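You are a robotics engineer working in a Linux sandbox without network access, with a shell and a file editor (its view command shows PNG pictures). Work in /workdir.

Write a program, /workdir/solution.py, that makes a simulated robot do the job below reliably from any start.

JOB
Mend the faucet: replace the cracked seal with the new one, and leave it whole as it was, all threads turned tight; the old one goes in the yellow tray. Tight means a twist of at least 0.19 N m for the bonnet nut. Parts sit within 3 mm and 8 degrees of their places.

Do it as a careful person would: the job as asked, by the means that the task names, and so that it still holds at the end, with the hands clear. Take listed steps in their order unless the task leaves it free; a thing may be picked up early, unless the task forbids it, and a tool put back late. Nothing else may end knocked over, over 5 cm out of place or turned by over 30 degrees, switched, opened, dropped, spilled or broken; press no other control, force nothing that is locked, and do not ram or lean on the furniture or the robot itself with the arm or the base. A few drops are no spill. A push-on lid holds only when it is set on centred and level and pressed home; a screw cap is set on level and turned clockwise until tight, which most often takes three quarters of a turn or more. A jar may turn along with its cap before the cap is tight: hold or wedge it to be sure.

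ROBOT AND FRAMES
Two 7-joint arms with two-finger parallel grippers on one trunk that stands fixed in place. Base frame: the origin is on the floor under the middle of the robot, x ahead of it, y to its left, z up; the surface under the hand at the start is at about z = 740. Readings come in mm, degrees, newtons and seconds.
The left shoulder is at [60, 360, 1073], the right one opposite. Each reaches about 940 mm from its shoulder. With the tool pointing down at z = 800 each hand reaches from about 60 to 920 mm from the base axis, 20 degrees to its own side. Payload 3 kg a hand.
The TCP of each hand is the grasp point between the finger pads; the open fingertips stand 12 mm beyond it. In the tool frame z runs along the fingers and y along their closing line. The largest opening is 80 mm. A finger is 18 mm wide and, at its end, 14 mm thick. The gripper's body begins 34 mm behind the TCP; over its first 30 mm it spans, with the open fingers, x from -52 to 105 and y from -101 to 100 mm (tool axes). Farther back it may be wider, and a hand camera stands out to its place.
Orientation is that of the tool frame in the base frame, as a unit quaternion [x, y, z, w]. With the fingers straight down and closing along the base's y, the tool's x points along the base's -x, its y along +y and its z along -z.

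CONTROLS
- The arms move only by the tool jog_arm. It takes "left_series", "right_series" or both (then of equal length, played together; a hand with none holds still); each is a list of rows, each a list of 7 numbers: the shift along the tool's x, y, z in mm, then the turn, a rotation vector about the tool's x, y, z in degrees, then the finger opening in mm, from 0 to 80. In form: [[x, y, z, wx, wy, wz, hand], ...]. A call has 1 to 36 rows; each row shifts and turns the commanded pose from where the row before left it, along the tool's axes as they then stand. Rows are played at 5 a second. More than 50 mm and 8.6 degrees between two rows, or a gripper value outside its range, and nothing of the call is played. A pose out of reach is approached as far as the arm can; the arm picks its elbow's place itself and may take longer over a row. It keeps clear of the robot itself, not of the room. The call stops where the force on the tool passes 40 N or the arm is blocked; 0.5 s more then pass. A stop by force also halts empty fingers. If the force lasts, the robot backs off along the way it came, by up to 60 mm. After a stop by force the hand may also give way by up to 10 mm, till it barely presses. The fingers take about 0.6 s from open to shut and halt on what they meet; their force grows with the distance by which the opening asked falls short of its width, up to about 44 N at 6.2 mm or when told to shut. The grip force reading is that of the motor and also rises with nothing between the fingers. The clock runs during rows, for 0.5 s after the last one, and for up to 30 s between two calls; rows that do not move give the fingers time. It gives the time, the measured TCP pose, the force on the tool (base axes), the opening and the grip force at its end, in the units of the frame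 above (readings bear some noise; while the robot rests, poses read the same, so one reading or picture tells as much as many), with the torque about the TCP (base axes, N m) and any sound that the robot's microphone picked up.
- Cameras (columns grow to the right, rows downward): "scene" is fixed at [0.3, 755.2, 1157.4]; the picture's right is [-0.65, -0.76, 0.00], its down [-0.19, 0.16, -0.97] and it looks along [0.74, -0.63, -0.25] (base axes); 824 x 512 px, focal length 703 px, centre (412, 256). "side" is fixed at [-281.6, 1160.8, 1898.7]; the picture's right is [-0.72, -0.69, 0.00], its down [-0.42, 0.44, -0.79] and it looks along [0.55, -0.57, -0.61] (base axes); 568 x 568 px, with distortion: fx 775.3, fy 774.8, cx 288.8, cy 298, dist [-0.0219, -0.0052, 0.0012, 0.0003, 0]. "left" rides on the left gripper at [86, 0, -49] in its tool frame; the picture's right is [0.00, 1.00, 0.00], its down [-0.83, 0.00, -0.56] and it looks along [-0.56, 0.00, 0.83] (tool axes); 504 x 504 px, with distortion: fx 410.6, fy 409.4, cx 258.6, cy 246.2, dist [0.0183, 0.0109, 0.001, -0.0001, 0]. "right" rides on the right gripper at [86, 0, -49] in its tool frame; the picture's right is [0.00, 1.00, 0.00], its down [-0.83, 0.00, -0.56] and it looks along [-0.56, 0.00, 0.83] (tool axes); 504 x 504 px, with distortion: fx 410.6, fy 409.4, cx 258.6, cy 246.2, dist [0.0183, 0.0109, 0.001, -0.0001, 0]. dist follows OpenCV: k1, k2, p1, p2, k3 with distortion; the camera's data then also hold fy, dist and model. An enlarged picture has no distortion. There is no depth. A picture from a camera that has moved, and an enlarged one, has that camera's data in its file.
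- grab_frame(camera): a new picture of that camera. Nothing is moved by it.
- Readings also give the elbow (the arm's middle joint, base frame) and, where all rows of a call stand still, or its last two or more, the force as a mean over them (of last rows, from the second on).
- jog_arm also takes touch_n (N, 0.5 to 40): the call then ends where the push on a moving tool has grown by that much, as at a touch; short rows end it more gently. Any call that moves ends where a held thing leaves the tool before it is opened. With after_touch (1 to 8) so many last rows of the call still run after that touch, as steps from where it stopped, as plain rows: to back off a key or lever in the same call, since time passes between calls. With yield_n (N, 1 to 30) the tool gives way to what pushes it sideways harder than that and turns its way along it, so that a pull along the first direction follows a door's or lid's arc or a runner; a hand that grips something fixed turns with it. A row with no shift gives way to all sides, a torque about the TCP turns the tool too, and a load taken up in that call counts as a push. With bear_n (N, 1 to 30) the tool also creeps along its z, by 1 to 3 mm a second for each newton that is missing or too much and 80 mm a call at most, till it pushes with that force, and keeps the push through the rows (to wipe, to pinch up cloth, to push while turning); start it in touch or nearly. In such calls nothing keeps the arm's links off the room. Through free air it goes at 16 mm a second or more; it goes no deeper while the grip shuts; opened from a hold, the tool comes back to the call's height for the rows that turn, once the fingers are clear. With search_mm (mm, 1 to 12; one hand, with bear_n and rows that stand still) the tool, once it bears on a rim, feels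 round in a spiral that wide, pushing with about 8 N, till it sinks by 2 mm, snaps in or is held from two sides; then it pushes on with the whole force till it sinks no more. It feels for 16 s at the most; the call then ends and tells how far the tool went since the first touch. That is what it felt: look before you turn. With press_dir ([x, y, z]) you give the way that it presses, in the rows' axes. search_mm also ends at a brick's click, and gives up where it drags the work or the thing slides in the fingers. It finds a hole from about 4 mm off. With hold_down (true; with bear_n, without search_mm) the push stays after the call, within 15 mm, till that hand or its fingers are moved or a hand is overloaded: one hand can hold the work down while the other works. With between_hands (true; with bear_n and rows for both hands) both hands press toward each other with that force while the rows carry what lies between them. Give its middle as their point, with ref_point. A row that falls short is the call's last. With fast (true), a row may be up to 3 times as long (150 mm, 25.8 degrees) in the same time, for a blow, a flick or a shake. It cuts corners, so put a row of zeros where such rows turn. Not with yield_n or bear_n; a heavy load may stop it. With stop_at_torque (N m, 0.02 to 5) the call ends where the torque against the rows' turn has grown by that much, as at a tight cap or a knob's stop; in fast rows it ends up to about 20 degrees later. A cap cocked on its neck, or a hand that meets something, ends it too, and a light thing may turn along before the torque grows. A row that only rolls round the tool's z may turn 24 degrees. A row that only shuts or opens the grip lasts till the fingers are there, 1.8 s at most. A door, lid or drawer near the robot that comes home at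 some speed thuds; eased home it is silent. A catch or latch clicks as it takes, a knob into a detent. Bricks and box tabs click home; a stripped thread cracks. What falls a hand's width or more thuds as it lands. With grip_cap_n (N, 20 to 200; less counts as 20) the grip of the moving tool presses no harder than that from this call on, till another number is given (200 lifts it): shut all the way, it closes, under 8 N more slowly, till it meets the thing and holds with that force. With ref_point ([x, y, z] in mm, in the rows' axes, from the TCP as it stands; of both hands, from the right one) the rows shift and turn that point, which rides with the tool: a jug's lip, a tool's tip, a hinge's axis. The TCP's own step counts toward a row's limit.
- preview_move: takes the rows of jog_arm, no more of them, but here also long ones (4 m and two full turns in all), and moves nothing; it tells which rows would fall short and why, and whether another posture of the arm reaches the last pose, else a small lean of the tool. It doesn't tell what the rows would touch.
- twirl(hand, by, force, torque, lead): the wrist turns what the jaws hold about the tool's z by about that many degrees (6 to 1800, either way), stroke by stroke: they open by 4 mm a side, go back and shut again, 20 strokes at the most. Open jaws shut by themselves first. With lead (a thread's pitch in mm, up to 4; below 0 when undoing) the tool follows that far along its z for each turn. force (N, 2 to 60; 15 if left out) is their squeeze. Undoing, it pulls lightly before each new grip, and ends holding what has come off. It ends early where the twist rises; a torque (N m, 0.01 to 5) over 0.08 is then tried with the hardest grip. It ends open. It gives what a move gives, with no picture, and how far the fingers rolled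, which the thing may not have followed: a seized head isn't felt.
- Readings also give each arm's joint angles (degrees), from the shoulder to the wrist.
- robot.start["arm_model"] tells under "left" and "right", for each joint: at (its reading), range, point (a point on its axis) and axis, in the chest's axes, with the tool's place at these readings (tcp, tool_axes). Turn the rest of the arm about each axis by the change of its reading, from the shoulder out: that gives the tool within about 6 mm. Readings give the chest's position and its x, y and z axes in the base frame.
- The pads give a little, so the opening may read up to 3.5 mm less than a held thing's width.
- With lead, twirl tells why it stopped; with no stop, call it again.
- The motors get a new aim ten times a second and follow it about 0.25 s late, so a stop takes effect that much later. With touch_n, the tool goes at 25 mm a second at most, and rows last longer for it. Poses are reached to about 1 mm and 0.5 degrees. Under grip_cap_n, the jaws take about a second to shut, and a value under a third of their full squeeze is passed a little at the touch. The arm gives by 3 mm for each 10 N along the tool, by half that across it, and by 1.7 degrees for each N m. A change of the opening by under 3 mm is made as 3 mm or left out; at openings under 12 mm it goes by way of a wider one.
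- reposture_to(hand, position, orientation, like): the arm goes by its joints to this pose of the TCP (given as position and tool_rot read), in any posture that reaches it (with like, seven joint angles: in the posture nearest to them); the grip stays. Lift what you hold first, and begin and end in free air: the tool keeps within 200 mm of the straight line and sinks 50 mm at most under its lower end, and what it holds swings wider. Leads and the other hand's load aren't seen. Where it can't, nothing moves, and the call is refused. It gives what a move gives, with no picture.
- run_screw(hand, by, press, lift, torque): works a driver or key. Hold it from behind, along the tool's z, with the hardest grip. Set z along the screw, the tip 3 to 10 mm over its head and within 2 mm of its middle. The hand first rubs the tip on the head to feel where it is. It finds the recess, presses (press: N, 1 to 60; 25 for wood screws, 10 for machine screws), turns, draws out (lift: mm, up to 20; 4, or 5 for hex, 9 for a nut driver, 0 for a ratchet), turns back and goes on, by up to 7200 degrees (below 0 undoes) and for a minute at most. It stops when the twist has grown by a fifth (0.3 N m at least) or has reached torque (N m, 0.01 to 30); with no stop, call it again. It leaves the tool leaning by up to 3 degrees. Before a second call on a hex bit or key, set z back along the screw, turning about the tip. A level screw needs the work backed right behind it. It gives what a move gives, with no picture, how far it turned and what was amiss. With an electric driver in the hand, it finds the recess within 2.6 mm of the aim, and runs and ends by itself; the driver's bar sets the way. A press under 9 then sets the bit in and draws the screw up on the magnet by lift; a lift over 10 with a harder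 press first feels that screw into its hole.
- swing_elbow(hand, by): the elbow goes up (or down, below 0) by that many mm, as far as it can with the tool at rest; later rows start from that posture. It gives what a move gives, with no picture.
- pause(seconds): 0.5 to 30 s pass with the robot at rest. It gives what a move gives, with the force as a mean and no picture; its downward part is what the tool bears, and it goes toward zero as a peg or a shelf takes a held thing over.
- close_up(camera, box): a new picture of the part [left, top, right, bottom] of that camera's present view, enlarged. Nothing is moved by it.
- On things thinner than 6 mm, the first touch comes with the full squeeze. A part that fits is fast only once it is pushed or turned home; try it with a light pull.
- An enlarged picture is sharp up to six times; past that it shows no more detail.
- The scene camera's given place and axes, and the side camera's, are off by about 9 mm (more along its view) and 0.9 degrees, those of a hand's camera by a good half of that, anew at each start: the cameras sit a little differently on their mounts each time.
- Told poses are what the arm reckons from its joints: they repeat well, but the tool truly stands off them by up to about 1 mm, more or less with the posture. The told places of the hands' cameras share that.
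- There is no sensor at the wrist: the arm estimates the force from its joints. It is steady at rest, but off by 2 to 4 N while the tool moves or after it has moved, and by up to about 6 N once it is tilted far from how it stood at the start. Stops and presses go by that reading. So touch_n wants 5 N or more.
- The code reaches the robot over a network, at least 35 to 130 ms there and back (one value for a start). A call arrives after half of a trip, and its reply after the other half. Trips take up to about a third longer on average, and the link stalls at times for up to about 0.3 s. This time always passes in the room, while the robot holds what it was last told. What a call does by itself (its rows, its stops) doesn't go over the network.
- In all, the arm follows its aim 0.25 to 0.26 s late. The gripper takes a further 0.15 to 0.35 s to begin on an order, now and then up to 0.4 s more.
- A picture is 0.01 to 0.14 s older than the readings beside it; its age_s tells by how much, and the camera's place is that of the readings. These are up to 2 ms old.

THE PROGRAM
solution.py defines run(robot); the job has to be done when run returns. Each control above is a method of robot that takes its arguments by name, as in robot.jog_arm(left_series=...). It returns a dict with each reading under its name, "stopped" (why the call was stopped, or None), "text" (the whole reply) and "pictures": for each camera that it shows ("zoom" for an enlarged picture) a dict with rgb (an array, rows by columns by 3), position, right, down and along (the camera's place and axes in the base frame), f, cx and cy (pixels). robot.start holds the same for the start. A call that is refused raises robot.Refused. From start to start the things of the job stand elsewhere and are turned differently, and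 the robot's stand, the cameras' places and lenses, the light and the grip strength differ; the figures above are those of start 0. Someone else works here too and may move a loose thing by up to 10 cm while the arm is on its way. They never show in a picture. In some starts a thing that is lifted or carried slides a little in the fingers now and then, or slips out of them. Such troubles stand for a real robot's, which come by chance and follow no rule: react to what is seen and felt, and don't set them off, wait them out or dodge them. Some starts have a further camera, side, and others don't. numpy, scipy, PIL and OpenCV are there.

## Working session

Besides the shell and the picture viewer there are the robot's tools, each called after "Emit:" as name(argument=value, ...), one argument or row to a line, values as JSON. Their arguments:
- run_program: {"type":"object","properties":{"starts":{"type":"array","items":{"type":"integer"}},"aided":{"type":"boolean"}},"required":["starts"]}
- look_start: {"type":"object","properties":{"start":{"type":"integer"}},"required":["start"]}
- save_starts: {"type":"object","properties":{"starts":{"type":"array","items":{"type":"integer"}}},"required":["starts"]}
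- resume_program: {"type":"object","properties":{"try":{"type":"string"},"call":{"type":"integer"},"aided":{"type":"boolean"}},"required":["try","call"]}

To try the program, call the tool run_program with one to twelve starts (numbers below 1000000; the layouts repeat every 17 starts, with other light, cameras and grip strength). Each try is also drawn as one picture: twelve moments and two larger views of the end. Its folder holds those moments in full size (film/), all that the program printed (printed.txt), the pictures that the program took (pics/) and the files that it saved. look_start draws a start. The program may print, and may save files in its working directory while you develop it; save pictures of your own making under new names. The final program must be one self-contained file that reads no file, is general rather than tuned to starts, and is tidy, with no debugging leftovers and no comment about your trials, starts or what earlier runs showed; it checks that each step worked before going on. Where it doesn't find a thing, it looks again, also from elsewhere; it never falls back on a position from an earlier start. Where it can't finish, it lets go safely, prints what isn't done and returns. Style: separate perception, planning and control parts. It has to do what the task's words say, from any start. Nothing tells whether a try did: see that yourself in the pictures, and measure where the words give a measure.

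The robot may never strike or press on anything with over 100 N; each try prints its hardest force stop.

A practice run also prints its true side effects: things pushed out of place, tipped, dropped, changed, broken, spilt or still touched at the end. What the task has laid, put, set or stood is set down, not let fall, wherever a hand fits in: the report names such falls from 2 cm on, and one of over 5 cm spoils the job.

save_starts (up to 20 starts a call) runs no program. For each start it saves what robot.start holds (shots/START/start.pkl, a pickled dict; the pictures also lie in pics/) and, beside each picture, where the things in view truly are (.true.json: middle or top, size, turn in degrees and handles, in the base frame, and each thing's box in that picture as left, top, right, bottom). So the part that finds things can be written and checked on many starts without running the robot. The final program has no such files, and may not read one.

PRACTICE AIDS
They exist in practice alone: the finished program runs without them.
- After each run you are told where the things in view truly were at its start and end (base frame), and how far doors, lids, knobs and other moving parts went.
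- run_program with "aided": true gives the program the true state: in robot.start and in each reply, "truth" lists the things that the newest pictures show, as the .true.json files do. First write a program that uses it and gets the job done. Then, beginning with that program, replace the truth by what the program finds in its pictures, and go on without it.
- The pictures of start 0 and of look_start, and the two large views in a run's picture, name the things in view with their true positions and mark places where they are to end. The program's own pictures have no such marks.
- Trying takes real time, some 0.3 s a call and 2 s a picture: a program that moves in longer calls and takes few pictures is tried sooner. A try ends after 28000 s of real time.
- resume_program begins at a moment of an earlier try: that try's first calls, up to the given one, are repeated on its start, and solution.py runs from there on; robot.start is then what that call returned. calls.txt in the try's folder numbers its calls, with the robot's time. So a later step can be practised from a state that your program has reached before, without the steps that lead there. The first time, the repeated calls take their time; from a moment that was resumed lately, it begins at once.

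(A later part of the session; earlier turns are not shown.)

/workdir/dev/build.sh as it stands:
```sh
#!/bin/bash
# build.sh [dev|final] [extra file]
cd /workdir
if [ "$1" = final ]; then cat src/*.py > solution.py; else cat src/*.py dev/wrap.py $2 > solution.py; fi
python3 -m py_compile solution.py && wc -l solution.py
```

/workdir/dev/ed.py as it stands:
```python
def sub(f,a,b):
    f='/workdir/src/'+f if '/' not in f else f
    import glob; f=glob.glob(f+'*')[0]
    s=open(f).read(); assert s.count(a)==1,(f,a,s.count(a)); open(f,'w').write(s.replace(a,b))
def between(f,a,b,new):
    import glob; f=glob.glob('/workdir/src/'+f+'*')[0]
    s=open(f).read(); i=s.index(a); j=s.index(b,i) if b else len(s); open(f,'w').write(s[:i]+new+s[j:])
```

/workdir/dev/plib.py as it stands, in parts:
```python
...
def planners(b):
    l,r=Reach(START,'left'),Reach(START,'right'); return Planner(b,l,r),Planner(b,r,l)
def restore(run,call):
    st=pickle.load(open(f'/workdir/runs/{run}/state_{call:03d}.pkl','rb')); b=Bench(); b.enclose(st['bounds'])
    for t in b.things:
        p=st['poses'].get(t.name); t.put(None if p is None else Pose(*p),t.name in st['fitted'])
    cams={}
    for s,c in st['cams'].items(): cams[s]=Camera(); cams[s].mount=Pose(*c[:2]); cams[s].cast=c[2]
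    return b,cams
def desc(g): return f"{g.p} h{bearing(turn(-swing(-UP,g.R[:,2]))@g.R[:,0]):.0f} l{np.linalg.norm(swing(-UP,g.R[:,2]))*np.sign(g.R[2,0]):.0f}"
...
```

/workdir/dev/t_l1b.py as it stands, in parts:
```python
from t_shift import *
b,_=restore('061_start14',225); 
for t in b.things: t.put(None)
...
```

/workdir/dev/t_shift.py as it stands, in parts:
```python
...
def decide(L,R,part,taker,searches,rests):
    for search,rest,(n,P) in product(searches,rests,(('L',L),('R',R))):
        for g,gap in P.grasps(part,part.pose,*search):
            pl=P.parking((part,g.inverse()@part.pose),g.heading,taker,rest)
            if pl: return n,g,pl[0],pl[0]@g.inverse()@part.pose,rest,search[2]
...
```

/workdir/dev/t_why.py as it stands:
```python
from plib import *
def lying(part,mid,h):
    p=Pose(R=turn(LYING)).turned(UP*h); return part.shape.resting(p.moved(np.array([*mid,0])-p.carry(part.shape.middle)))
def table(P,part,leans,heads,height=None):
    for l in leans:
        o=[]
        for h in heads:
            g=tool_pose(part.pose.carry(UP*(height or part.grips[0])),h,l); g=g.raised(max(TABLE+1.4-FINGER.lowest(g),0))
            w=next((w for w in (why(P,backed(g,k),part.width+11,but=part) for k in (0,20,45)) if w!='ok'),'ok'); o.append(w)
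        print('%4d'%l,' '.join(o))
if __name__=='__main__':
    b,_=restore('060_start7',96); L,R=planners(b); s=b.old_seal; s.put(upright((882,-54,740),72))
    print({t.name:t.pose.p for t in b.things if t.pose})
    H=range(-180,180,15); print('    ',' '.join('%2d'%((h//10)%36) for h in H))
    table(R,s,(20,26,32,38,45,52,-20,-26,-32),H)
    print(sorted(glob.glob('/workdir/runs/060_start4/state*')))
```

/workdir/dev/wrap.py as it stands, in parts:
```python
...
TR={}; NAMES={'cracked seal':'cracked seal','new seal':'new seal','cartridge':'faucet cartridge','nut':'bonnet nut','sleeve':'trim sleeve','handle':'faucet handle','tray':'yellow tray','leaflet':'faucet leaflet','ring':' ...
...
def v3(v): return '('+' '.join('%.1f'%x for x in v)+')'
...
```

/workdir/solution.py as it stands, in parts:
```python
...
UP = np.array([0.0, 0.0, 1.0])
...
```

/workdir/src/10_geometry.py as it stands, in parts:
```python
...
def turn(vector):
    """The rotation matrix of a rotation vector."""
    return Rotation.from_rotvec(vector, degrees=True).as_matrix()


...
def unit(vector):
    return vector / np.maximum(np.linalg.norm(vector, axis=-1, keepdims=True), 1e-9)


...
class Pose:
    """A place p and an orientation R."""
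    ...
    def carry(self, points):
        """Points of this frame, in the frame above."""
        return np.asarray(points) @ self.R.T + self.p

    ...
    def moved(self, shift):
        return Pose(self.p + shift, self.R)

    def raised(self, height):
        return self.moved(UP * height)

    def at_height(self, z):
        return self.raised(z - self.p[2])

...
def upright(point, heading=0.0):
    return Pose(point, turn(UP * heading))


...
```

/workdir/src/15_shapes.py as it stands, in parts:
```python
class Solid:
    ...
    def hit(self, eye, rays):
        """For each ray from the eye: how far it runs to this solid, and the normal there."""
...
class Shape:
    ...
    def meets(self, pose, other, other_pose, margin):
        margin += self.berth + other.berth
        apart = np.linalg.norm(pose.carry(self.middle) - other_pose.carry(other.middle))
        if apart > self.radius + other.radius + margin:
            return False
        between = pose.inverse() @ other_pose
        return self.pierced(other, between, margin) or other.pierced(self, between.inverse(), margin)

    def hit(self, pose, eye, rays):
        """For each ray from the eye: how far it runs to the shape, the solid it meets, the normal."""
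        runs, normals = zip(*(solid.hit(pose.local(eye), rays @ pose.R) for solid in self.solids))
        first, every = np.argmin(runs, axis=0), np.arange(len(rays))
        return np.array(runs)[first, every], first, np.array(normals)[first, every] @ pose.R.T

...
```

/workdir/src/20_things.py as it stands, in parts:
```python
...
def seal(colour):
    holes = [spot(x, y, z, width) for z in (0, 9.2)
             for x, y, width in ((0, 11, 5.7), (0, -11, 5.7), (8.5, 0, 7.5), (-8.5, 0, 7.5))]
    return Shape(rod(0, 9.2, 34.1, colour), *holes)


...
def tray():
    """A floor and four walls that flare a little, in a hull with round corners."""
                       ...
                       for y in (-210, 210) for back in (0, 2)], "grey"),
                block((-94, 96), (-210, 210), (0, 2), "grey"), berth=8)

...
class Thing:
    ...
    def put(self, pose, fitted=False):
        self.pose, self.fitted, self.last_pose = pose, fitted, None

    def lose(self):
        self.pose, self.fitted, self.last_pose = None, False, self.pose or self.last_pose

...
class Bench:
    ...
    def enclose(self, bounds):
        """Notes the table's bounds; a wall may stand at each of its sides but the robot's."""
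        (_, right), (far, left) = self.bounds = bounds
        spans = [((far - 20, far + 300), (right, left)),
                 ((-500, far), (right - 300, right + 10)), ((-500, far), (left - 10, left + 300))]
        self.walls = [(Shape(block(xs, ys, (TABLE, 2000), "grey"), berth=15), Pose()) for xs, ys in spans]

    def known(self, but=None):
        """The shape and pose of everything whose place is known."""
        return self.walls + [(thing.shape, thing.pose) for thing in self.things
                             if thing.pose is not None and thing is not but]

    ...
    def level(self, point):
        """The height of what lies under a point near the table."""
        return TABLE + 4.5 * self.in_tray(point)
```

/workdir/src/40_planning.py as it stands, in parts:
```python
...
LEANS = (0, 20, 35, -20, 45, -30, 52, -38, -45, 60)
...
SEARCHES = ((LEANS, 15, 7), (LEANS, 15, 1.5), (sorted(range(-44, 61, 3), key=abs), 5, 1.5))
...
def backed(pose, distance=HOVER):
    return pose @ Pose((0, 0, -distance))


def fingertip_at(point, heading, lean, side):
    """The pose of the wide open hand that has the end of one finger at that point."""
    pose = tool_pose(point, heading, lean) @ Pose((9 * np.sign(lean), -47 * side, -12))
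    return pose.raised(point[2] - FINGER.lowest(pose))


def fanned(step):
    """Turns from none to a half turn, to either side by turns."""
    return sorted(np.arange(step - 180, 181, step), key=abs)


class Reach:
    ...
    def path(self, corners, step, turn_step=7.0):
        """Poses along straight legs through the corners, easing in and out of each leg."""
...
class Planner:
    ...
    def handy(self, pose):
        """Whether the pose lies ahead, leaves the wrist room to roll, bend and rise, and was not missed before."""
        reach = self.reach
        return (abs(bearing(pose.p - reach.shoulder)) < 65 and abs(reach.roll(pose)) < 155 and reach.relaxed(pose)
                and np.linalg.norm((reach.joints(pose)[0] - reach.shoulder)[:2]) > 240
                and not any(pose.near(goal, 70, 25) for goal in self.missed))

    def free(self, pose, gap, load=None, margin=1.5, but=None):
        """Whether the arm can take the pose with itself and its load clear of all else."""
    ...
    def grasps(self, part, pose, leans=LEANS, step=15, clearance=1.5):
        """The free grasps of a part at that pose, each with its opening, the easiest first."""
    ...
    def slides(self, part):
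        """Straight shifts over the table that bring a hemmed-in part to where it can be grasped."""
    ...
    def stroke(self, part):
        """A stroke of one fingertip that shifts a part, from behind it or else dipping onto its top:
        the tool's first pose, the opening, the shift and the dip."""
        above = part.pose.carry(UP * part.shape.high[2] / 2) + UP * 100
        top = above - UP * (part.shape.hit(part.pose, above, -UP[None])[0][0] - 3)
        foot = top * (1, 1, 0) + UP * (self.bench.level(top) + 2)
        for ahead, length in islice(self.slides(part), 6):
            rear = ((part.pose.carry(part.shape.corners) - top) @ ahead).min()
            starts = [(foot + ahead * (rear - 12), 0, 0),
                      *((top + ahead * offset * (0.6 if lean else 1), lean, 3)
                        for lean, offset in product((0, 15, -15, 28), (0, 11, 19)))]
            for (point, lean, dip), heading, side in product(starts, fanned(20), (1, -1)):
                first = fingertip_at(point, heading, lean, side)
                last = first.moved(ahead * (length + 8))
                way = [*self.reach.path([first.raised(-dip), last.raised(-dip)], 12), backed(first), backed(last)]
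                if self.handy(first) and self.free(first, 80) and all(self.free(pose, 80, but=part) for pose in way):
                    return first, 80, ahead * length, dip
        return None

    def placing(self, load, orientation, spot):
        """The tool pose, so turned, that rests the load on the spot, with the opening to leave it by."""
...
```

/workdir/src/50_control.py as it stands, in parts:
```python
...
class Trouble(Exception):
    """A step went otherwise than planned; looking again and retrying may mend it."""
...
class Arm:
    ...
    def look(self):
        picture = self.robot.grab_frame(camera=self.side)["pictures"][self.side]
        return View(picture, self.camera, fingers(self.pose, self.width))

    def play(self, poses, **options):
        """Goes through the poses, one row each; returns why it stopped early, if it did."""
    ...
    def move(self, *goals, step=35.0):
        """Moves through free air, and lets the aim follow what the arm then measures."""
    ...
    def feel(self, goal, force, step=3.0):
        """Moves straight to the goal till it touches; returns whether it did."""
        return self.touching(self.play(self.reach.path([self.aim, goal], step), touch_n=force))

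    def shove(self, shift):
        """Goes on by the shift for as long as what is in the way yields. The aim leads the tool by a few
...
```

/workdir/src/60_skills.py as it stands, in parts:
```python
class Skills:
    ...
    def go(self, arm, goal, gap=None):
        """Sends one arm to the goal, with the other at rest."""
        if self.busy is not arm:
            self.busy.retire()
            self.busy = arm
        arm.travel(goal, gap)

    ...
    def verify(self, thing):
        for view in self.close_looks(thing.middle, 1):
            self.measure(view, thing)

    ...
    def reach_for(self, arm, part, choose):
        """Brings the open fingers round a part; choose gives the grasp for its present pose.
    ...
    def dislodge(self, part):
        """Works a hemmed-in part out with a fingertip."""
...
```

```bash
cd /workdir/dev; cat > t_l1c.py <<'EOF'
from t_shift import *
b,_=restore('061_start14',225); 
for t in b.things: t.put(None)
b.faucet.put(upright((670,20,740),90)); b.leaflet.put(upright((909.8,277.3,740),-4.6)); b.tray.put(upright((599,-276,740),130)); b.enclose(np.array([(220,-630),(1020,670)]))
L,R=planners(b); s=b.new_seal
b.faucet.name='Faucet'; b.leaflet.name='Leaflet'
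for xy in eval(sys.argv[1]):
  s.put(upright((*xy,740),62))
  for n,P in (('L',L),('R',R)):
    for leans,H in (((20,26,32,40,48),range(-90,100,10)),((-18,-24,-30,-36),range(90,280,10))):
        print(xy,n); print('    ',' '.join('%2d'%((h//10)%36) for h in H)); table(P,s,leans,H)
EOF
python3 t_l1c.py '[(836,20)]'
```

```text
(836, 20) L
     27 28 29 30 31 32 33 34 35  0  1  2  3  4  5  6  7  8  9
  20 .  .  .  .  ,  ,  fF fF fL fL .  .  .  .  .  .  .  .  . 
  26 .  .  .  ,  ,  ,  fF fF fL fL fL fF .  .  .  .  .  .  . 
  32 .  .  ,  ,  ,  ,  fF fF fL fL fL fF .  .  .  .  .  .  . 
  40 .  .  hL ,  ,  ,  fF fF fL fL fL fF fF .  .  .  .  .  . 
  48 .  hL hL ,  fF ,  ,  ,  ,  fL ,  fF fF .  .  .  .  .  . 
(836, 20) L
      9 10 11 12 13 14 15 16 17 18 19 20 21 22 23 24 25 26 27
 -18 .  .  .  .  .  .  fF fL fL .  .  .  .  .  .  .  .  .  . 
 -24 .  .  .  fF fF fF fF fL fL fL fL .  .  .  .  .  .  .  . 
 -30 .  .  .  .  .  .  .  .  .  .  .  .  .  .  .  .  .  .  . 
 -36 .  .  .  .  .  .  .  .  .  .  .  .  .  .  .  .  .  .  . 
(836, 20) R
     27 28 29 30 31 32 33 34 35  0  1  2  3  4  5  6  7  8  9
  20 .  .  .  .  .  .  .  .  .  .  .  .  .  .  .  .  .  .  . 
  26 .  .  .  .  .  .  .  .  .  .  .  fF fF fF .  .  .  .  . 
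  32 .  .  .  .  .  .  .  .  .  fL fL fF fF ,  ,  .  .  .  . 
  40 .  .  .  .  .  .  .  .  fL fL fL fF fF ,  ,  ,  .  .  . 
  48 .  .  .  .  .  .  .  fF fL fL hF fF fF ,  ,  fF ,  .  . 
(836, 20) R
      9 10 11 12 13 14 15 16 17 18 19 20 21 22 23 24 25 26 27
 -18 .  .  .  .  .  .  .  .  .  .  .  .  .  .  .  .  .  .  . 
 -24 .  .  .  .  .  .  .  .  .  .  .  .  .  .  .  .  .  .  . 
 -30 .  .  .  .  .  .  .  .  .  .  .  .  .  .  .  .  .  .  . 
 -36 .  .  .  .  .  .  .  .  .  .  .  .  .  .  .  .  .  .  . 
```

```bash
cd /workdir/dev; grep -h 'id leaflet' ../runs/06[01]*/printed.txt | cut -c1-100 | awk 'NR%2==0' | head -16; sed -i 's/block((-94, 96), (-210, 210), (0, 2), "grey"), berth=8)/block((-94, 96), (-210, 210), (0, 2), "grey"), berth=3)/' ../src/20_things.py;  python3 t_l1c.py '[(828,20),(836,20),(846,20)]' | grep -A7 -E ' L$' | grep -v '^--' | grep -vE '^ +-3[06]|^ +48| R$'
```

```text
  32 id leaflet s0.32 (901.3 491.7 740.4) h20 t0.1
  28 id leaflet s0.30 (949.6 386.6 740.4) h6 t0.1
  28 id leaflet s0.34 (899.8 414.0 740.5) h5 t0.0 E(2.9 -0.9 0.0)
  28 id leaflet s0.39 (857.6 382.4 740.7) h-11 t0.1 E(2.8 1.2 0.2)
  28 id leaflet s0.34 (913.4 419.9 740.3) h-13 t0.0
  28 id leaflet s0.35 (817.3 472.3 740.7) h15 t0.0
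  30 id leaflet s0.46 (757.5 361.4 740.9) h-2 t0.1 E(1.6 -1.5 0.4)
  28 id leaflet s0.38 (889.0 258.8 740.4) h9 t0.3 E(4.1 0.5 -0.1)
  32 id leaflet s0.32 (901.0 492.0 740.5) h20 t0.1
  28 id leaflet s0.45 (770.3 422.9 740.7) h12 t0.2 E(1.1 0.6 0.2)
  28 id leaflet s0.33 (812.8 527.8 740.6) h9 t0.0
  28 id leaflet s0.34 (899.8 414.3 740.5) h5 t0.1 E(2.9 -0.6 0.0)
  28 id leaflet s0.36 (817.9 471.9 740.7) h15 t0.0
  30 id leaflet s0.48 (757.5 361.2 740.9) h-2 t0.1 E(1.5 -1.6 0.4)
  28 id leaflet s0.37 (877.6 465.1 740.9) h-9 t0.1
  28 id leaflet s0.48 (807.0 396.4 740.4) h-9 t0.1
(828, 20) L
     27 28 29 30 31 32 33 34 35  0  1  2  3  4  5  6  7  8  9
  20 .  .  .  ,  ,  ,  fF fF fF fL fF .  .  .  .  .  .  .  . 
  26 .  .  ,  ,  ,  ,  fF fF fF hL fF fF .  .  .  .  .  .  . 
  32 .  hL ,  ,  ,  ,  fF fF fF hL fF fF fF .  .  .  .  .  . 
  40 .  hL fF ,  ,  ,  fF fF fF hF fF fF fF .  .  .  .  .  . 
(828, 20) L
      9 10 11 12 13 14 15 16 17 18 19 20 21 22 23 24 25 26 27
 -18 .  .  .  .  fF fF fF fL fL fL fF .  .  .  .  .  .  .  . 
 -24 .  .  fF fF fF fF fF fL fL fL fF fF .  .  .  .  .  .  . 
     27 28 29 30 31 32 33 34 35  0  1  2  3  4  5  6  7  8  9
(836, 20) L
     27 28 29 30 31 32 33 34 35  0  1  2  3  4  5  6  7  8  9
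  20 .  .  .  .  ,  ,  fF fF fL fL .  .  .  .  .  .  .  .  . 
  26 .  .  .  ,  ,  ,  fF fF fL fL hL fF .  .  .  .  .  .  . 
  32 .  .  ,  ,  ,  ,  fF fF fL fL hL fF .  .  .  .  .  .  . 
  40 .  .  hL ,  ,  ,  fF fF fL fL wF fF fF .  .  .  .  .  . 
(836, 20) L
      9 10 11 12 13 14 15 16 17 18 19 20 21 22 23 24 25 26 27
 -18 .  .  .  .  .  .  fF fF fL .  .  .  .  .  .  .  .  .  . 
 -24 .  .  .  fF fF fF fF fL fL fL hF .  .  .  .  .  .  .  . 
     27 28 29 30 31 32 33 34 35  0  1  2  3  4  5  6  7  8  9
(846, 20) L
     27 28 29 30 31 32 33 34 35  0  1  2  3  4  5  6  7  8  9
  20 .  .  .  .  .  .  .  .  .  .  .  .  .  .  .  .  .  .  . 
  26 .  .  .  .  ,  ,  hL hL hL fL .  .  .  .  .  .  .  .  . 
  32 .  .  .  ,  ,  ,  hL hL fL fL hL .  .  .  .  .  .  .  . 
  40 .  .  hL ,  ,  ,  hL hL fL fL hL wF .  .  .  .  .  .  . 
(846, 20) L
      9 10 11 12 13 14 15 16 17 18 19 20 21 22 23 24 25 26 27
 -18 .  .  .  .  .  .  .  .  .  .  .  .  .  .  .  .  .  .  . 
 -24 .  .  .  .  .  hL hL hF hF fL .  .  .  .  .  .  .  .  . 
     27 28 29 30 31 32 33 34 35  0  1  2  3  4  5  6  7  8  9
```

```bash
cd /workdir/dev; python3 - <<'EOF'
from ed import *
between('40_','    def slides(self, part):','    def placing(self','''    def slides(self, part, takers):
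        """Straight shifts over the table that bring a hemmed-in part to where one of the takers can grasp it."""
        def in_reach(pose):
            return any(any(taker.grasps(part, pose, *search)) for taker in takers)

        for search, length, way in product(SEARCHES[1:], (25, 45, 65, 85, 110), fanned(30)):
            ahead = turn(UP * (self.bench.faucet.pose.heading + way))[:, 0]
            poses = [part.pose.moved(ahead * distance) for distance in np.linspace(8, length, 8)]
            if (not any(part.shape.meets(pose, *other, -1) for pose in poses for other in self.bench.known(but=part))
                    and all(in_reach(poses[-1].moved(ahead * more)) for more in (0, -5))):
                yield ahead * length

    def stroke(self, part, shift):
        """A stroke of one fingertip that shifts a part, from behind it or else dipping onto its top:
        the tool's first pose, the opening, its last pose and the dip."""
        ahead, above = unit(shift), part.pose.carry(UP * part.shape.high[2] / 2) + UP * 100
        top = above - UP * (part.shape.hit(part.pose, above, -UP[None])[0][0] - 3)
        rear = ((part.pose.carry(part.shape.corners) - top) @ ahead).min()
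        behind = Pose(top + ahead * (rear - 13)).at_height(self.bench.level(top) + 2).p
        starts = [(behind, 0, 0), *((top + ahead * offset * (0.6 if lean else 1), lean, 3)
                                    for lean, offset in product((0, 15, -15, 28), (0, 11, 19)))]
        for (point, lean, dip), more, heading, side in product(starts, (0, 25, -25), fanned(10), (1, -1)):
            first = fingertip_at(point, heading, lean, side)
            last = fingertip_at(point + shift + ahead * (3 + dip * 1.6), heading, lean + more, side)
            way = chain([backed(last), backed(first)], self.reach.path([first.raised(-dip), last.raised(-dip)], 12))
            if (self.handy(first) and self.handy(last) and self.free(first, 80)
                    and all(self.free(pose, 80, but=part) for pose in way)):
                return first, 80, last, dip
        return None

''')
between('60_','    def dislodge(self, part):','    def shift(self','''    def dislodge(self, part):
        """Works a hemmed-in part out with a fingertip."""
        shifts = () if part.fitted else islice(self.left.plan.slides(part, [arm.plan for arm in self.arms]), 6)
        for shift, arm in ((shift, arm) for shift in shifts for arm in self.arms if arm.plan.stroke(part, shift)):
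            first, _, last, dip = self.reach_for(arm, part, lambda: arm.plan.stroke(part, shift))
            if dip:
                arm.feel(first.raised(-10), 5, step=1.5)
                arm.play([arm.pose.raised(-dip - 0.5)] * 2)
            arm.shove(last.raised(arm.aim.p[2] - first.p[2]))
            part.pose = part.pose.moved(shift * (1 - np.linalg.norm(last.p - arm.pose.p) / np.linalg.norm(shift)))
            arm.move(backed(arm.pose), step=12)
            return self.verify(part)
        part.lose()
        raise Trouble(f"neither hand can get at the {part.name}")

''')
between('50_','    def shove(self, shift):','    def search(self','''    def shove(self, goal):
        """Goes straight to the goal for as long as what is in the way yields. The aim leads the tool by
        a few millimetres only, which bounds the force and gives a wedged soft part time to creep."""
        way, passed = self.reach.path([self.aim, goal], 0.2), -1
        while (reached := np.argmin([np.linalg.norm(pose.p - self.pose.p) for pose in way])) > passed:
            passed = reached
            if self.play([way[min(reached + 40, len(way) - 1)]] * 30):
                return

''')
EOF
cat > t_l1.py <<'EOF'
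from t_shift import *
b,_=restore('061_start14',225); 
for t in b.things: t.put(None)
b.faucet.put(upright((670,20,740),90)); b.leaflet.put(upright((909.8,277.3,740),-4.6)); b.tray.put(upright((599,-276,740),130)); b.enclose(np.array([(220,-630),(1020,670)]))
L,R=planners(b); s=b.new_seal
for x,y in eval(sys.argv[1]):
    s.put(upright((x,y,740),62)); t=time.time(); sl=list(islice(L.slides(s,[L,R]),1)); print(sl,round(time.time()-t))
    for P in (L,R):
        r=sl and P.stroke(s,sl[0]); print(r and (desc(r[0]),desc(r[2]),r[3]),round(time.time()-t))
EOF
python3 t_l1.py '((757,20),(756,19))' > /tmp/r1.txt & python3 t_l1.py '((758,21),(756,21.2))' > /tmp/r2.txt; wait; cat /tmp/r1.txt /tmp/r2.txt
```

```text
[array([85., -0.,  0.])] 23
None 31
None 38
[array([85., -0.,  0.])] 21
None 27
None 36
[] 20
[] 20
[] 20
[] 20
[] 20
[] 20
```

```bash
cd /workdir; cat > dev/x_l1.py <<'EOF'

def probe(job):
    b=job.bench; arm=job.left; seal=b.new_seal
    def where():
        arm.look(); t=TR['new seal']; print('   TRUE',t['centre'],t['yaw'],t['tilt'],t['foot_top_z'],'tcp',v3(arm.pose.p),'F',S.last['left_ft_force'],'t',S.last['time_s'])
    job.verify(seal)
    goal=fingertip_at(np.array((*(seal.pose.p[:2]-(30,0)),742)),0,0,-1)
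    print(goal.p,arm.plan.free(goal,80))
    job.go(arm,goal.raised(40),80); where()
    arm.feel(goal,7,step=3); where()
    for k in range(16):
        d=arm.pose.p[0]-goal.p[0]
        if d>22: break
        print(arm.play([goal.moved((d+8,0,0))]*30)); where()
    arm.move(arm.aim.moved((-8,0,40))); where()
    raise SystemExit
HOOK['put_on new seal']=probe
EOF
dev/build.sh dev dev/x_l1.py
```

```text
1856 solution.py
```

Emit:
run_program(
  starts=[1],
  aided=true,
)

```text
start 1: the program ran to its end; ended at 458 s after 140 calls; force stops 0; side effects: none; picture: runs/063_start1/film.png
truly, at the start (base frame, mm): new seal middle [757.0, 20.0, 745.0], turned 62.0 degrees; faucet handle middle [670.0, 57.0, 936.0], turned -90.0 degrees; trim sleeve middle [670.0, 20.0, 879.0], turned -90.0 degrees; scrap top [599.0, -276.0, 744.0], turned 130.0 degrees; yellow tray middle [599.0, -276.0, 752.0], turned 130.0 degrees; faucet leaflet middle [906.0, 277.0, 873.0], turned -95.0 degrees
truly, at the end (base frame, mm): new seal middle [781.0, 21.0, 744.0], turned 63.0 degrees; faucet cartridge middle [420.0, 181.0, 774.0], turned -90.0 degrees; pressure ring middle [420.0, 180.0, 775.0], turned -89.0 degrees; faucet handle middle [510.0, 61.0, 757.0], turned -90.0 degrees; bonnet nut middle [510.0, -120.0, 773.0], turned 123.0 degrees; trim sleeve middle [540.0, 242.0, 780.0], turned -90.0 degrees; cracked seal middle [581.0, -256.0, 748.0], turned 149.0 degrees; scrap top [597.0, -275.0, 744.0], turned 130.0 degrees
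```

```bash
cd /workdir; sed -n '/STEP put_on new seal/,$p' runs/063_start1/printed.txt | grep -v '^ *$' | grep -v ^None | cut -c1-150; grep -E 'leaflet|cal n' runs/063_start1/printed.txt; ls runs/063_start1/state*
```

```text
STEP put_on new seal c118 t391 cpu59
  120 trk new seal s0.50 (757.6 19.4 740.8) h62 t0.1 E(0.6 -0.6 0.4)
[727.6 -27.6 754. ] False
   TRUE [757.0, 20.0, 745.0] 62.0 0 [741.0, 750.0] tcp (727.7 -27.4 793.2) F [0.7, -0.7, -0.1] t 403.0
  123 feel l (0.1 0.2 39.2)>(0.3 0.2 0.5) h0 l0 w79.5
   TRUE [757.0, 20.0, 745.0] 62.0 0 [741.0, 750.0] tcp (727.9 -27.4 754.5) F [-0.4, -0.8, 0.0] t 406.9
   TRUE [758.0, 20.0, 746.0] 62.0 1 [741.0, 751.0] tcp (733.6 -27.6 754.5) F [-9.3, 1.8, 2.3] t 413.7
   TRUE [760.0, 20.0, 746.0] 62.0 3 [740.0, 752.0] tcp (735.9 -28.0 753.6) F [-21.8, 3.2, 5.3] t 420.6
   TRUE [761.0, 20.0, 746.0] 63.0 4 [740.0, 752.0] tcp (737.2 -28.0 753.5) F [-24.2, 3.6, 4.6] t 427.4
   TRUE [762.0, 20.0, 746.0] 63.0 4 [740.0, 752.0] tcp (738.6 -28.1 753.4) F [-25.2, 4.4, 5.3] t 434.3
   TRUE [773.0, 21.0, 744.0] 64.0 0 [740.0, 749.0] tcp (747.1 -27.2 754.5) F [0.5, -0.6, -0.6] t 441.1
   TRUE [781.0, 21.0, 744.0] 63.0 0 [740.0, 749.0] tcp (754.9 -27.2 754.3) F [-0.5, 0.1, -1.3] t 448.0
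   TRUE [781.0, 21.0, 744.0] 63.0 0 [740.0, 749.0] tcp (747.1 -27.3 794.2) F [0.4, 0.2, -0.8] t 449.6
Traceback (most recent call last):
  File "solution.py", line 1835, in run
    try: _run(S)
         ~~~~^^^
  File "solution.py", line 1748, in run
    job.persist(*steps[0][1:])
    ~~~~~~~~~~~^^^^^^^^^^^^^^^
  File "solution.py", line 1822, in persist
    if TAG[-1] in HOOK: HOOK[TAG[-1]](self)
                        ~~~~~~~~~~~~~^^^^^^
  File "solution.py", line 1855, in probe
    raise SystemExit
SystemExit
END calls 140 t458 cpu61 elbow-359.2
  10 id leaflet s0.35 (905.1 275.5 739.8) h-4 t0.1
  20 cal n7 (-1.2 -3.5 -7.9) (-0.5 0.2 0.2) F(670.0 19.6 740.0) 90.1 s0.66
  28 cal n4 (3.0 -1.6 3.7) (0.4 -0.1 0.2) F(671.0 19.2 740.0) 90.0 s0.66
STEP spot leaflet c28 t57 cpu19
  28 id leaflet s0.33 (909.6 277.3 740.4) h-4 t0.1 E(3.9 0.1 -0.1)
runs/063_start1/state_028.pkl
runs/063_start1/state_046.pkl
runs/063_start1/state_062.pkl
runs/063_start1/state_083.pkl
runs/063_start1/state_098.pkl
runs/063_start1/state_118.pkl
```

```bash
cd /workdir/dev; cat > t_l1d.py <<'EOF'
from t_shift import *
b,_=restore('063_start1',118); L,R=planners(b); s=b.new_seal; b.faucet.name='Faucet'; b.leaflet.name='Leaflet'; print(b.faucet.pose.p,b.faucet.pose.heading,s.pose.p)
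s.put(upright((757.6,19.4,740.8),62))
H=list(range(-40,50,10))+list(range(140,230,10)); print(' '*16,' '.join('%2d'%((h//10)%36) for h in H))
for n,P in (('L',L),('R',R)):
  for side in (1,-1):
    for x,leans in ((727.6,(0,)),(729,(0,)),(790,(0,10,-10)),(805,(10,18,25,-18)),(813,(18,25,32,-18,-25))):
      for l in leans:
        o=[why(P,fingertip_at(np.array((x,19.4,742)),h,l,side),80,but=s) for h in H]
        if n=='L' or x!=729: print(n,'%2d'%side,'%5.0f'%x,'%4d '%l,' '.join(o))
EOF
python3 t_l1d.py
```

```text
[670.   19.4 740. ] 90.07366363250375 [758.6  19.3 740.8]
                 32 33 34 35  0  1  2  3  4 14 15 16 17 18 19 20 21 22
L  1   728    0  fF fF fF fF hF fF fF fF fF fF fF fF fF ok fF fF fF fF
L  1   729    0  fF fF fF fF hF fF fF fF fF fF fF fF fF ok fF fF fF fF
L  1   790    0  .  .  .  fL fL hL hL hL hF hF .  .  .  .  .  .  .  . 
L  1   790   10  fL fL fL fL fL hL hL hL hF .  .  .  .  .  .  .  .  . 
L  1   790  -10  .  .  .  .  .  .  hL hL fF hF hF hF hF .  .  .  .  . 
L  1   805   10  .  .  fL fL fL fL hL hL hL .  .  .  .  .  .  .  .  . 
L  1   805   18  ,  fL fL fL fL fL hL hL hF .  .  .  .  .  .  .  .  . 
L  1   805   25  ,  fL fL fL fL fL hL hF hF .  .  .  .  .  .  .  .  . 
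L  1   805  -18  .  .  .  .  .  .  .  .  .  hF hF hF hF .  .  .  .  . 
L  1   813   18  ,  fL fL fL fL fL fL hL hL .  .  .  .  .  .  .  .  . 
L  1   813   25  ,  fL fL fL fL fL hL hL hF .  .  .  .  .  .  .  .  . 
L  1   813   32  ,  fL fL fL fL fL hF hF hF .  .  .  .  .  .  .  .  . 
L  1   813  -18  .  .  .  .  .  .  .  .  .  hF hF hF hF .  .  .  .  . 
L  1   813  -25  .  .  .  .  .  .  .  .  .  hF hF hF hF hF .  .  .  . 
L -1   728    0  fF fF fF fF hF fF fF fF fF fL fF fF fF hF fF fF fF fF
L -1   729    0  fF fF fF fF hF fF fF fF fF fL fF fF fF hF fF fF fF fF
L -1   790    0  ok .  .  .  .  .  .  .  .  .  .  .  fL fL hF hF hF hF
L -1   790   10  ok ok ok ok .  .  .  .  .  .  .  .  .  .  .  hF hF fF
L -1   790  -10  .  .  .  .  .  .  .  .  .  fL fL fL fL fL hF hF hF hF
L -1   805   10  hL hL .  .  .  .  .  .  .  .  .  .  .  .  .  .  .  hF
L -1   805   18  hL hL hL hL .  .  .  .  .  .  .  .  .  .  .  .  .  . 
L -1   805   25  hF hF hL wF wF wF .  .  .  .  .  .  .  .  .  .  .  . 
L -1   805  -18  .  .  .  .  .  .  .  .  .  fL fL fL fL fL fL hF hF hF
L -1   813   18  hL hL hL hL .  .  .  .  .  .  .  .  .  .  .  .  .  . 
L -1   813   25  hL hL hL hL wF .  .  .  .  .  .  .  .  .  .  .  .  . 
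L -1   813   32  ,  hF hF wF wF wF .  .  .  .  .  .  .  .  .  .  .  . 
L -1   813  -18  .  .  .  .  .  .  .  .  .  fL fL fL fL fL fL fL hF hF
L -1   813  -25  .  .  .  .  .  .  .  .  .  fL fL fL fL fL fL hF hF hF
R  1   728    0  .  .  .  .  hF fF fF fF fF fF fF fF fF ok fF fF fF fF
R  1   790    0  .  .  .  .  .  .  .  .  .  hF hF hF hF .  .  .  .  . 
R  1   790   10  .  .  .  .  .  .  .  .  hF fF .  .  .  .  .  .  .  . 
R  1   790  -10  .  .  .  .  .  .  .  .  .  hF hF hF hF hF hF ok .  . 
R  1   805   10  .  .  .  .  .  .  .  .  .  .  .  .  .  .  .  .  .  . 
R  1   805   18  .  .  .  .  .  .  hL hL hF .  .  .  .  .  .  .  .  . 
R  1   805   25  .  .  .  .  .  fL hL hF hF .  .  .  .  .  .  .  .  . 
R  1   805  -18  .  .  .  .  .  .  .  .  .  hF hF hF hF hF hF wF ok . 
R  1   813   18  .  .  .  .  .  .  .  hL hL .  .  .  .  .  .  .  .  . 
R  1   813   25  .  .  .  .  .  fL hL hL hF .  .  .  .  .  .  .  .  . 
R  1   813   32  .  .  .  .  fL fL hF hF hF .  .  .  .  .  .  .  .  . 
R  1   813  -18  .  .  .  .  .  .  .  .  .  hF hF hF hF hF hF wF .  . 
R  1   813  -25  .  .  .  .  .  .  .  .  .  hF hF hF hF hF hF wF wF ok
R -1   728    0  fF fF fF fF hF fF fF fF fF .  .  .  .  hF fF fF fF fF
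R -1   790    0  ok ok ok ok .  .  .  .  .  .  .  .  .  .  .  .  .  . 
R -1   790   10  ok ok ok ok ok ok ok .  .  .  .  .  .  .  .  .  .  . 
R -1   790  -10  fF .  .  .  .  .  .  .  .  .  .  .  .  .  .  .  .  hF
R -1   805   10  hL hL hL hL hL .  .  .  .  .  .  .  .  .  .  .  .  . 
R -1   805   18  hL hL hL hL ok wF wF ok .  .  .  .  .  .  .  .  .  . 
R -1   805   25  hF hF hL ok ok wF wF wF ,  .  .  .  .  .  .  .  .  . 
R -1   805  -18  .  .  .  .  .  .  .  .  .  .  .  .  .  .  .  hF hF hF
R -1   813   18  hL hL hL hL hL wF wF .  .  .  .  .  .  .  .  .  .  . 
R -1   813   25  hL hL hL hL wF wF wF wF ,  .  .  .  .  .  .  .  .  . 
R -1   813   32  hF hF hF ok ok ok wF wF ,  .  .  .  .  .  .  .  .  . 
R -1   813  -18  .  .  .  .  .  .  .  .  .  .  .  .  .  .  .  .  hF hF
R -1   813  -25  .  .  .  .  .  .  .  .  .  .  .  .  .  .  fL hF hF hF
```

```bash
cd /workdir/dev; python3 - <<'EOF'
from ed import *
between('40_','    def slides(self, part, takers):','    def stroke(self','''    def slides(self, part, takers):
        """Straight shifts over the table that bring a hemmed-in part to where one of the takers can grasp it,
        or else farther from the faucet."""
        def open_way(shift):
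            poses = (part.pose.moved(unit(shift) * run) for run in np.linspace(8, np.linalg.norm(shift), 8))
            return not any(part.shape.meets(pose, *other, -1) for pose in poses for other in self.bench.known(but=part))

        def helps(shift):
            poses = (part.pose.moved(shift - unit(shift) * short) for short in (0, 5))
            return all(any(any(taker.grasps(part, pose)) for taker in takers) for pose in poses)

        faucet = self.bench.faucet.pose
        shifts = (turn(UP * way) @ faucet.R[:, 0] * run for run, way in product((25, 45, 70, 110), fanned(30)))
        yield from islice(filter(helps, filter(open_way, shifts)), 6)
        yield from filter(open_way, [unit((part.middle - faucet.p) * (1, 1, 0)) * 40])

''')
sub('40_','(rear - 13)','(rear - 12)')
sub('60_','''islice(self.left.plan.slides(part, [arm.plan for arm in self.arms]), 6)''','''self.left.plan.slides(part, [arm.plan for arm in self.arms])''')
EOF
cat > t_l1.py <<'EOF'
from t_shift import *
b,_=restore('063_start1',118); L,R=planners(b); s=b.new_seal
for x,y in eval(sys.argv[1]):
    s.put(upright((x,y,740),62)); t=time.time(); print('==',x,y)
    for k in range(4):
        d=decide(L,R,s,L,SEARCHES,s.rests[:1])
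        if d: print('  grasp',d[0],desc(d[1]),d[5],round(time.time()-t)); break
        r=next(((sh,n,r) for sh in L.slides(s,[L,R]) for n,P in (('L',L),('R',R)) for r in [P.stroke(s,sh)] if r),None)
        if not r: print('  STUCK',s.pose.p); break
        print('  ',r[0],r[1],desc(r[2][0]),desc(r[2][2]),r[2][3],round(time.time()-t),flush=True); s.put(s.pose.moved(r[0]))
EOF
python3 t_l1.py '((757,20),(756,18.5),(759,19.4))' > /tmp/r1.txt & python3 t_l1.py '((758,21),(756,20.5),(762,19))' > /tmp/r2.txt; wait; cat /tmp/r1.txt /tmp/r2.txt
```

```text
== 757 20
   [40.   0.3  0. ] R [728.  -27.2 754. ] h180 l0 [770.9 -26.9 754. ] h180 l0 0 18
  STUCK [797.   20.3 740. ]
== 756 18.5
   [40.  -0.4  0. ] R [727.  -28.2 754. ] h180 l0 [770.  -28.6 754. ] h180 l0 0 15
   [40.  -0.4  0. ] R [767.  -28.6 754. ] h0 l0 [813.  -29.1 756.7] h0 l25 0 27
  grasp R [836.   17.7 756.3] h70 l43 1.5 31
== 759 19.4
   [40.  0.  0.] L [738.1 -26.9 754. ] h10 l0 [784.1 -26.3 756.7] h10 l25 0 7
  STUCK [799.   19.4 740. ]
== 758 21
   [40.   0.7  0. ] L [737.1 -25.8 754. ] h10 l0 [783.1 -24.5 756.7] h10 l25 0 10
  STUCK [798.   21.7 740. ]
== 756 20.5
   [40.   0.5  0. ] R [727.  -26.9 754. ] h180 l0 [769.9 -26.3 754. ] h180 l0 0 15
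  STUCK [796.  21. 740.]
== 762 19
   [40.  -0.2  0. ] R [733.  -27.9 754. ] h180 l0 [776.  -28.1 754. ] h180 l0 0 13
  STUCK [802.   18.8 740. ]
```

```bash
cd /workdir/dev; python3 - <<'EOF'
from ed import *
sub('40_','''product((25, 45, 70, 110), fanned(30)))''','''product((25, 40, 55, 75, 110), fanned(15)))''')
sub('40_','''* (1, 1, 0)) * 40])''','''* (1, 1, 0)) * 42])''')
between('40_','        starts = [(behind, 0, 0)','    def placing(self','''        starts = [*((behind, lean, 0) for lean in (0, 20, 33, 45)),
                  *((top + ahead * offset * (0.6 if lean else 1), lean, 3)
                    for lean, offset in product((0, 15, -15, 28, 42), (0, 11, 19)))]
        for (point, lean, dip), heading, side in product(starts, fanned(10), (1, -1)):
            first = fingertip_at(point, heading, lean, side)
            for more in (0, 12, 25, -25) if self.handy(first) and self.free(first, 80) else ():
                last = fingertip_at(point + shift + ahead * (3 + dip * 1.6), heading, lean + more, side)
                way = [backed(last), backed(first), *self.reach.path([last.raised(-dip), first.raised(-dip)], 12)]
                if self.handy(last) and all(self.free(pose, 80, but=part) for pose in way):
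                    return first, 80, last, dip
        return None

''')
EOF
python3 t_l1.py '((757,20),(756,18.5),(759,19.4))' > /tmp/r1.txt & python3 t_l1.py '((758,21),(756,20.5),(762,19))' > /tmp/r2.txt; wait; cat /tmp/r1.txt /tmp/r2.txt
```

```text
== 757 20
   [42.   0.3  0. ] R [728.  -27.2 754. ] h180 l0 [772.9 -26.9 754. ] h180 l0 0 9
  STUCK [799.   20.3 740. ]
== 756 18.5
   [42.  -0.4  0. ] L [756.  -28.5 764.2] h0 l0 [808.9 -29.  766.9] h0 l25 3 8
   [ 38.7 -10.3   0. ] R [770.  -21.5 754. ] h0 l0 [814.6 -32.5 756.7] h0 l25 0 15
  grasp R [836.6   7.8 756.2] h60 l45 1.5 16
== 759 19.4
   [42.  0.  0.] L [738.1 -26.9 754. ] h10 l0 [789.3 -25.8 755.6] h10 l12 0 7
  STUCK [801.   19.4 740. ]
== 758 21
   [42.   0.8  0. ] L [737.1 -25.8 754. ] h10 l0 [788.3 -23.9 755.6] h10 l12 0 7
   [ 34.7 -20.    0. ] R [828.3 -16.1 766.1] h30 l15 [867.1 -41.5 767. ] h30 l27 3 16
  grasp R [834.7   1.8 756.2] h75 l45 1.5 17
== 756 20.5
   [42.   0.5  0. ] R [727.  -26.9 754. ] h180 l0 [771.9 -26.3 754. ] h180 l0 0 9
   [ 38.7 -10.3   0. ] R [770.  -18.5 754. ] h0 l0 [814.6 -29.6 756.7] h0 l25 0 17
  grasp R [836.6  10.7 756.2] h60 l45 1.5 17
== 762 19
   [42.  -0.2  0. ] L [741.1 -27.2 754. ] h10 l0 [789.2 -26.8 756.7] h10 l25 0 7
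   [ 34.7 -20.    0. ] R [793.2 -27.2 766.1] h-20 l15 [834.6 -51.1 766.1] h-20 l15 3 16
  grasp R [838.7  -1.1 756.2] h75 l45 1.5 17
```

```bash
cd /workdir/dev; cat > t_l1e.py <<'EOF'
from t_shift import *
b,_=restore('063_start1',118); L,R=planners(b); s=b.new_seal; b.faucet.name='Faucet'; b.leaflet.name='Leaflet'
def strokes(P,part,shift,margin):
    ahead=unit(shift); top=part.pose.p+(0,0,12.2); behind=Pose(top-ahead*29).at_height(742).p; out=[]
    starts = [*((behind, lean, 0) for lean in (0, 20, 33, 45)), *((top + ahead * offset * (0.6 if lean else 1), lean, 3) for lean, offset in product((0, 15, -15, 28, 42), (0, 11)))]
    for (point, lean, dip), heading, side in product(starts, fanned(10), (1, -1)):
        first = fingertip_at(point, heading, lean, side)
        for more in (0, 12, 25, 35,-25) if P.handy(first) and P.free(first, 80,margin=margin) else ():
            last = fingertip_at(point + shift + ahead * (3 + dip * 1.6), heading, lean + more, side)
            way = [backed(last), backed(first), *P.reach.path([last.raised(-dip), first.raised(-dip)], 12)]
            if P.handy(last) and all(P.free(pose, 80, but=part,margin=margin) for pose in way): out.append(f'{"t" if dip else "b"}{heading}/{lean}+{more}'); break
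    return out
s.put(upright((*eval(sys.argv[1]),740),62))
for way,run in ((0,42),(-8,42),(-15,40),(-22,42),(-30,40)):
    shift=turn(UP*way)[:,0]*run; p=s.pose.moved(shift)
    ow=[any(s.shape.meets(s.pose.moved(unit(shift)*r),*o,m) for r in np.linspace(8,run,8) for o in b.known(but=s)) for m in (-1,-3)]
    g=[len(list(R.grasps(s,p,*k))) for k in ((LEANS,15,1.5),(range(35,61,3),5,1.5),(range(35,61,3),5,0))]
    print(way,run,p.p[:2],'blocked',ow,'grasps',g)
    for m in (1.5,0):
        o=strokes(R,s,shift,m); print('    m',m,len(o),' '.join(o[:9]),flush=True)
EOF
python3 t_l1e.py '799,20.3' > /tmp/r1.txt & python3 t_l1e.py '803,19' > /tmp/r2.txt; wait; cat /tmp/r1.txt /tmp/r2.txt
```

```text
0 42 [841.   20.3] blocked [False, False] grasps [0, 1, 3]
    m 1.5 2 b0/0+35 b10/0+35
    m 0 2 b0/0+35 b10/0+35
-8 42 [840.6  14.5] blocked [False, False] grasps [0, 8, 8]
    m 1.5 2 b0/0+35 b10/0+35
    m 0 2 b0/0+35 b10/0+35
-15 40 [837.6   9.9] blocked [False, False] grasps [0, 7, 7]
    m 1.5 3 b0/0+25 t0/28+12 t-10/28+12
    m 0 8 b0/0+25 b-10/0+25 b10/0+35 b-20/0+12 t-10/15+25 t0/28+12 t-10/28+12 t-10/28+12
-22 42 [837.9   4.6] blocked [False, False] grasps [1, 9, 9]
    m 1.5 5 t-20/15+25 t0/28+12 t-10/28+12 t-10/28+12 t10/42+0
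    m 0 8 t-10/15+25 t-20/15+25 t0/28+12 t-10/28+12 t0/28+12 t-10/28+12 t-20/28+12 t10/42+0
-30 40 [833.6   0.3] blocked [True, False] grasps [2, 14, 14]
    m 1.5 14 t-20/0+35 t0/15+25 t-10/15+0 t-20/15+0 t30/15+12 t-10/15+25 t-20/15+0 t0/28+12 t-10/28+12
    m 0 18 t-20/0+35 t-30/0+35 t0/15+25 t-10/15+0 t-20/15+0 t-30/15+0 t30/15+12 t-10/15+25 t-20/15+0
0 42 [845.  19.] blocked [False, False] grasps [0, 4, 4]
    m 1.5 1 b0/0+35
    m 0 2 b0/0+35 b10/0+35
-8 42 [844.6  13.2] blocked [False, False] grasps [0, 5, 5]
    m 1.5 1 b0/0+35
    m 0 1 b0/0+35
-15 40 [841.6   8.6] blocked [False, False] grasps [0, 8, 8]
    m 1.5 2 b0/0+35 t-10/28+12
    m 0 7 b0/0+35 b-10/0+25 b-20/0+12 t0/28+12 t-10/28+12 t10/42+0 t0/42+0
-22 42 [841.9   3.3] blocked [False, False] grasps [1, 7, 7]
    m 1.5 2 t0/28+12 t-10/28+12
    m 0 9 b0/0+35 b-10/0+25 t-10/15+25 t-20/15+25 t0/28+12 t-10/28+12 t-10/28+12 t10/42+0 t0/42+0
-30 40 [837.6  -1. ] blocked [False, False] grasps [2, 11, 11]
    m 1.5 9 t-20/15+0 t-20/15+25 t0/28+12 t-10/28+12 t0/28+12 t-10/28+12 t-20/28+12 t0/42+0 t10/42+0
    m 0 13 t-10/15+25 t-20/15+0 t-30/15+0 t-20/15+25 t20/15+12 t0/28+12 t-10/28+12 t0/28+12 t-10/28+12
```

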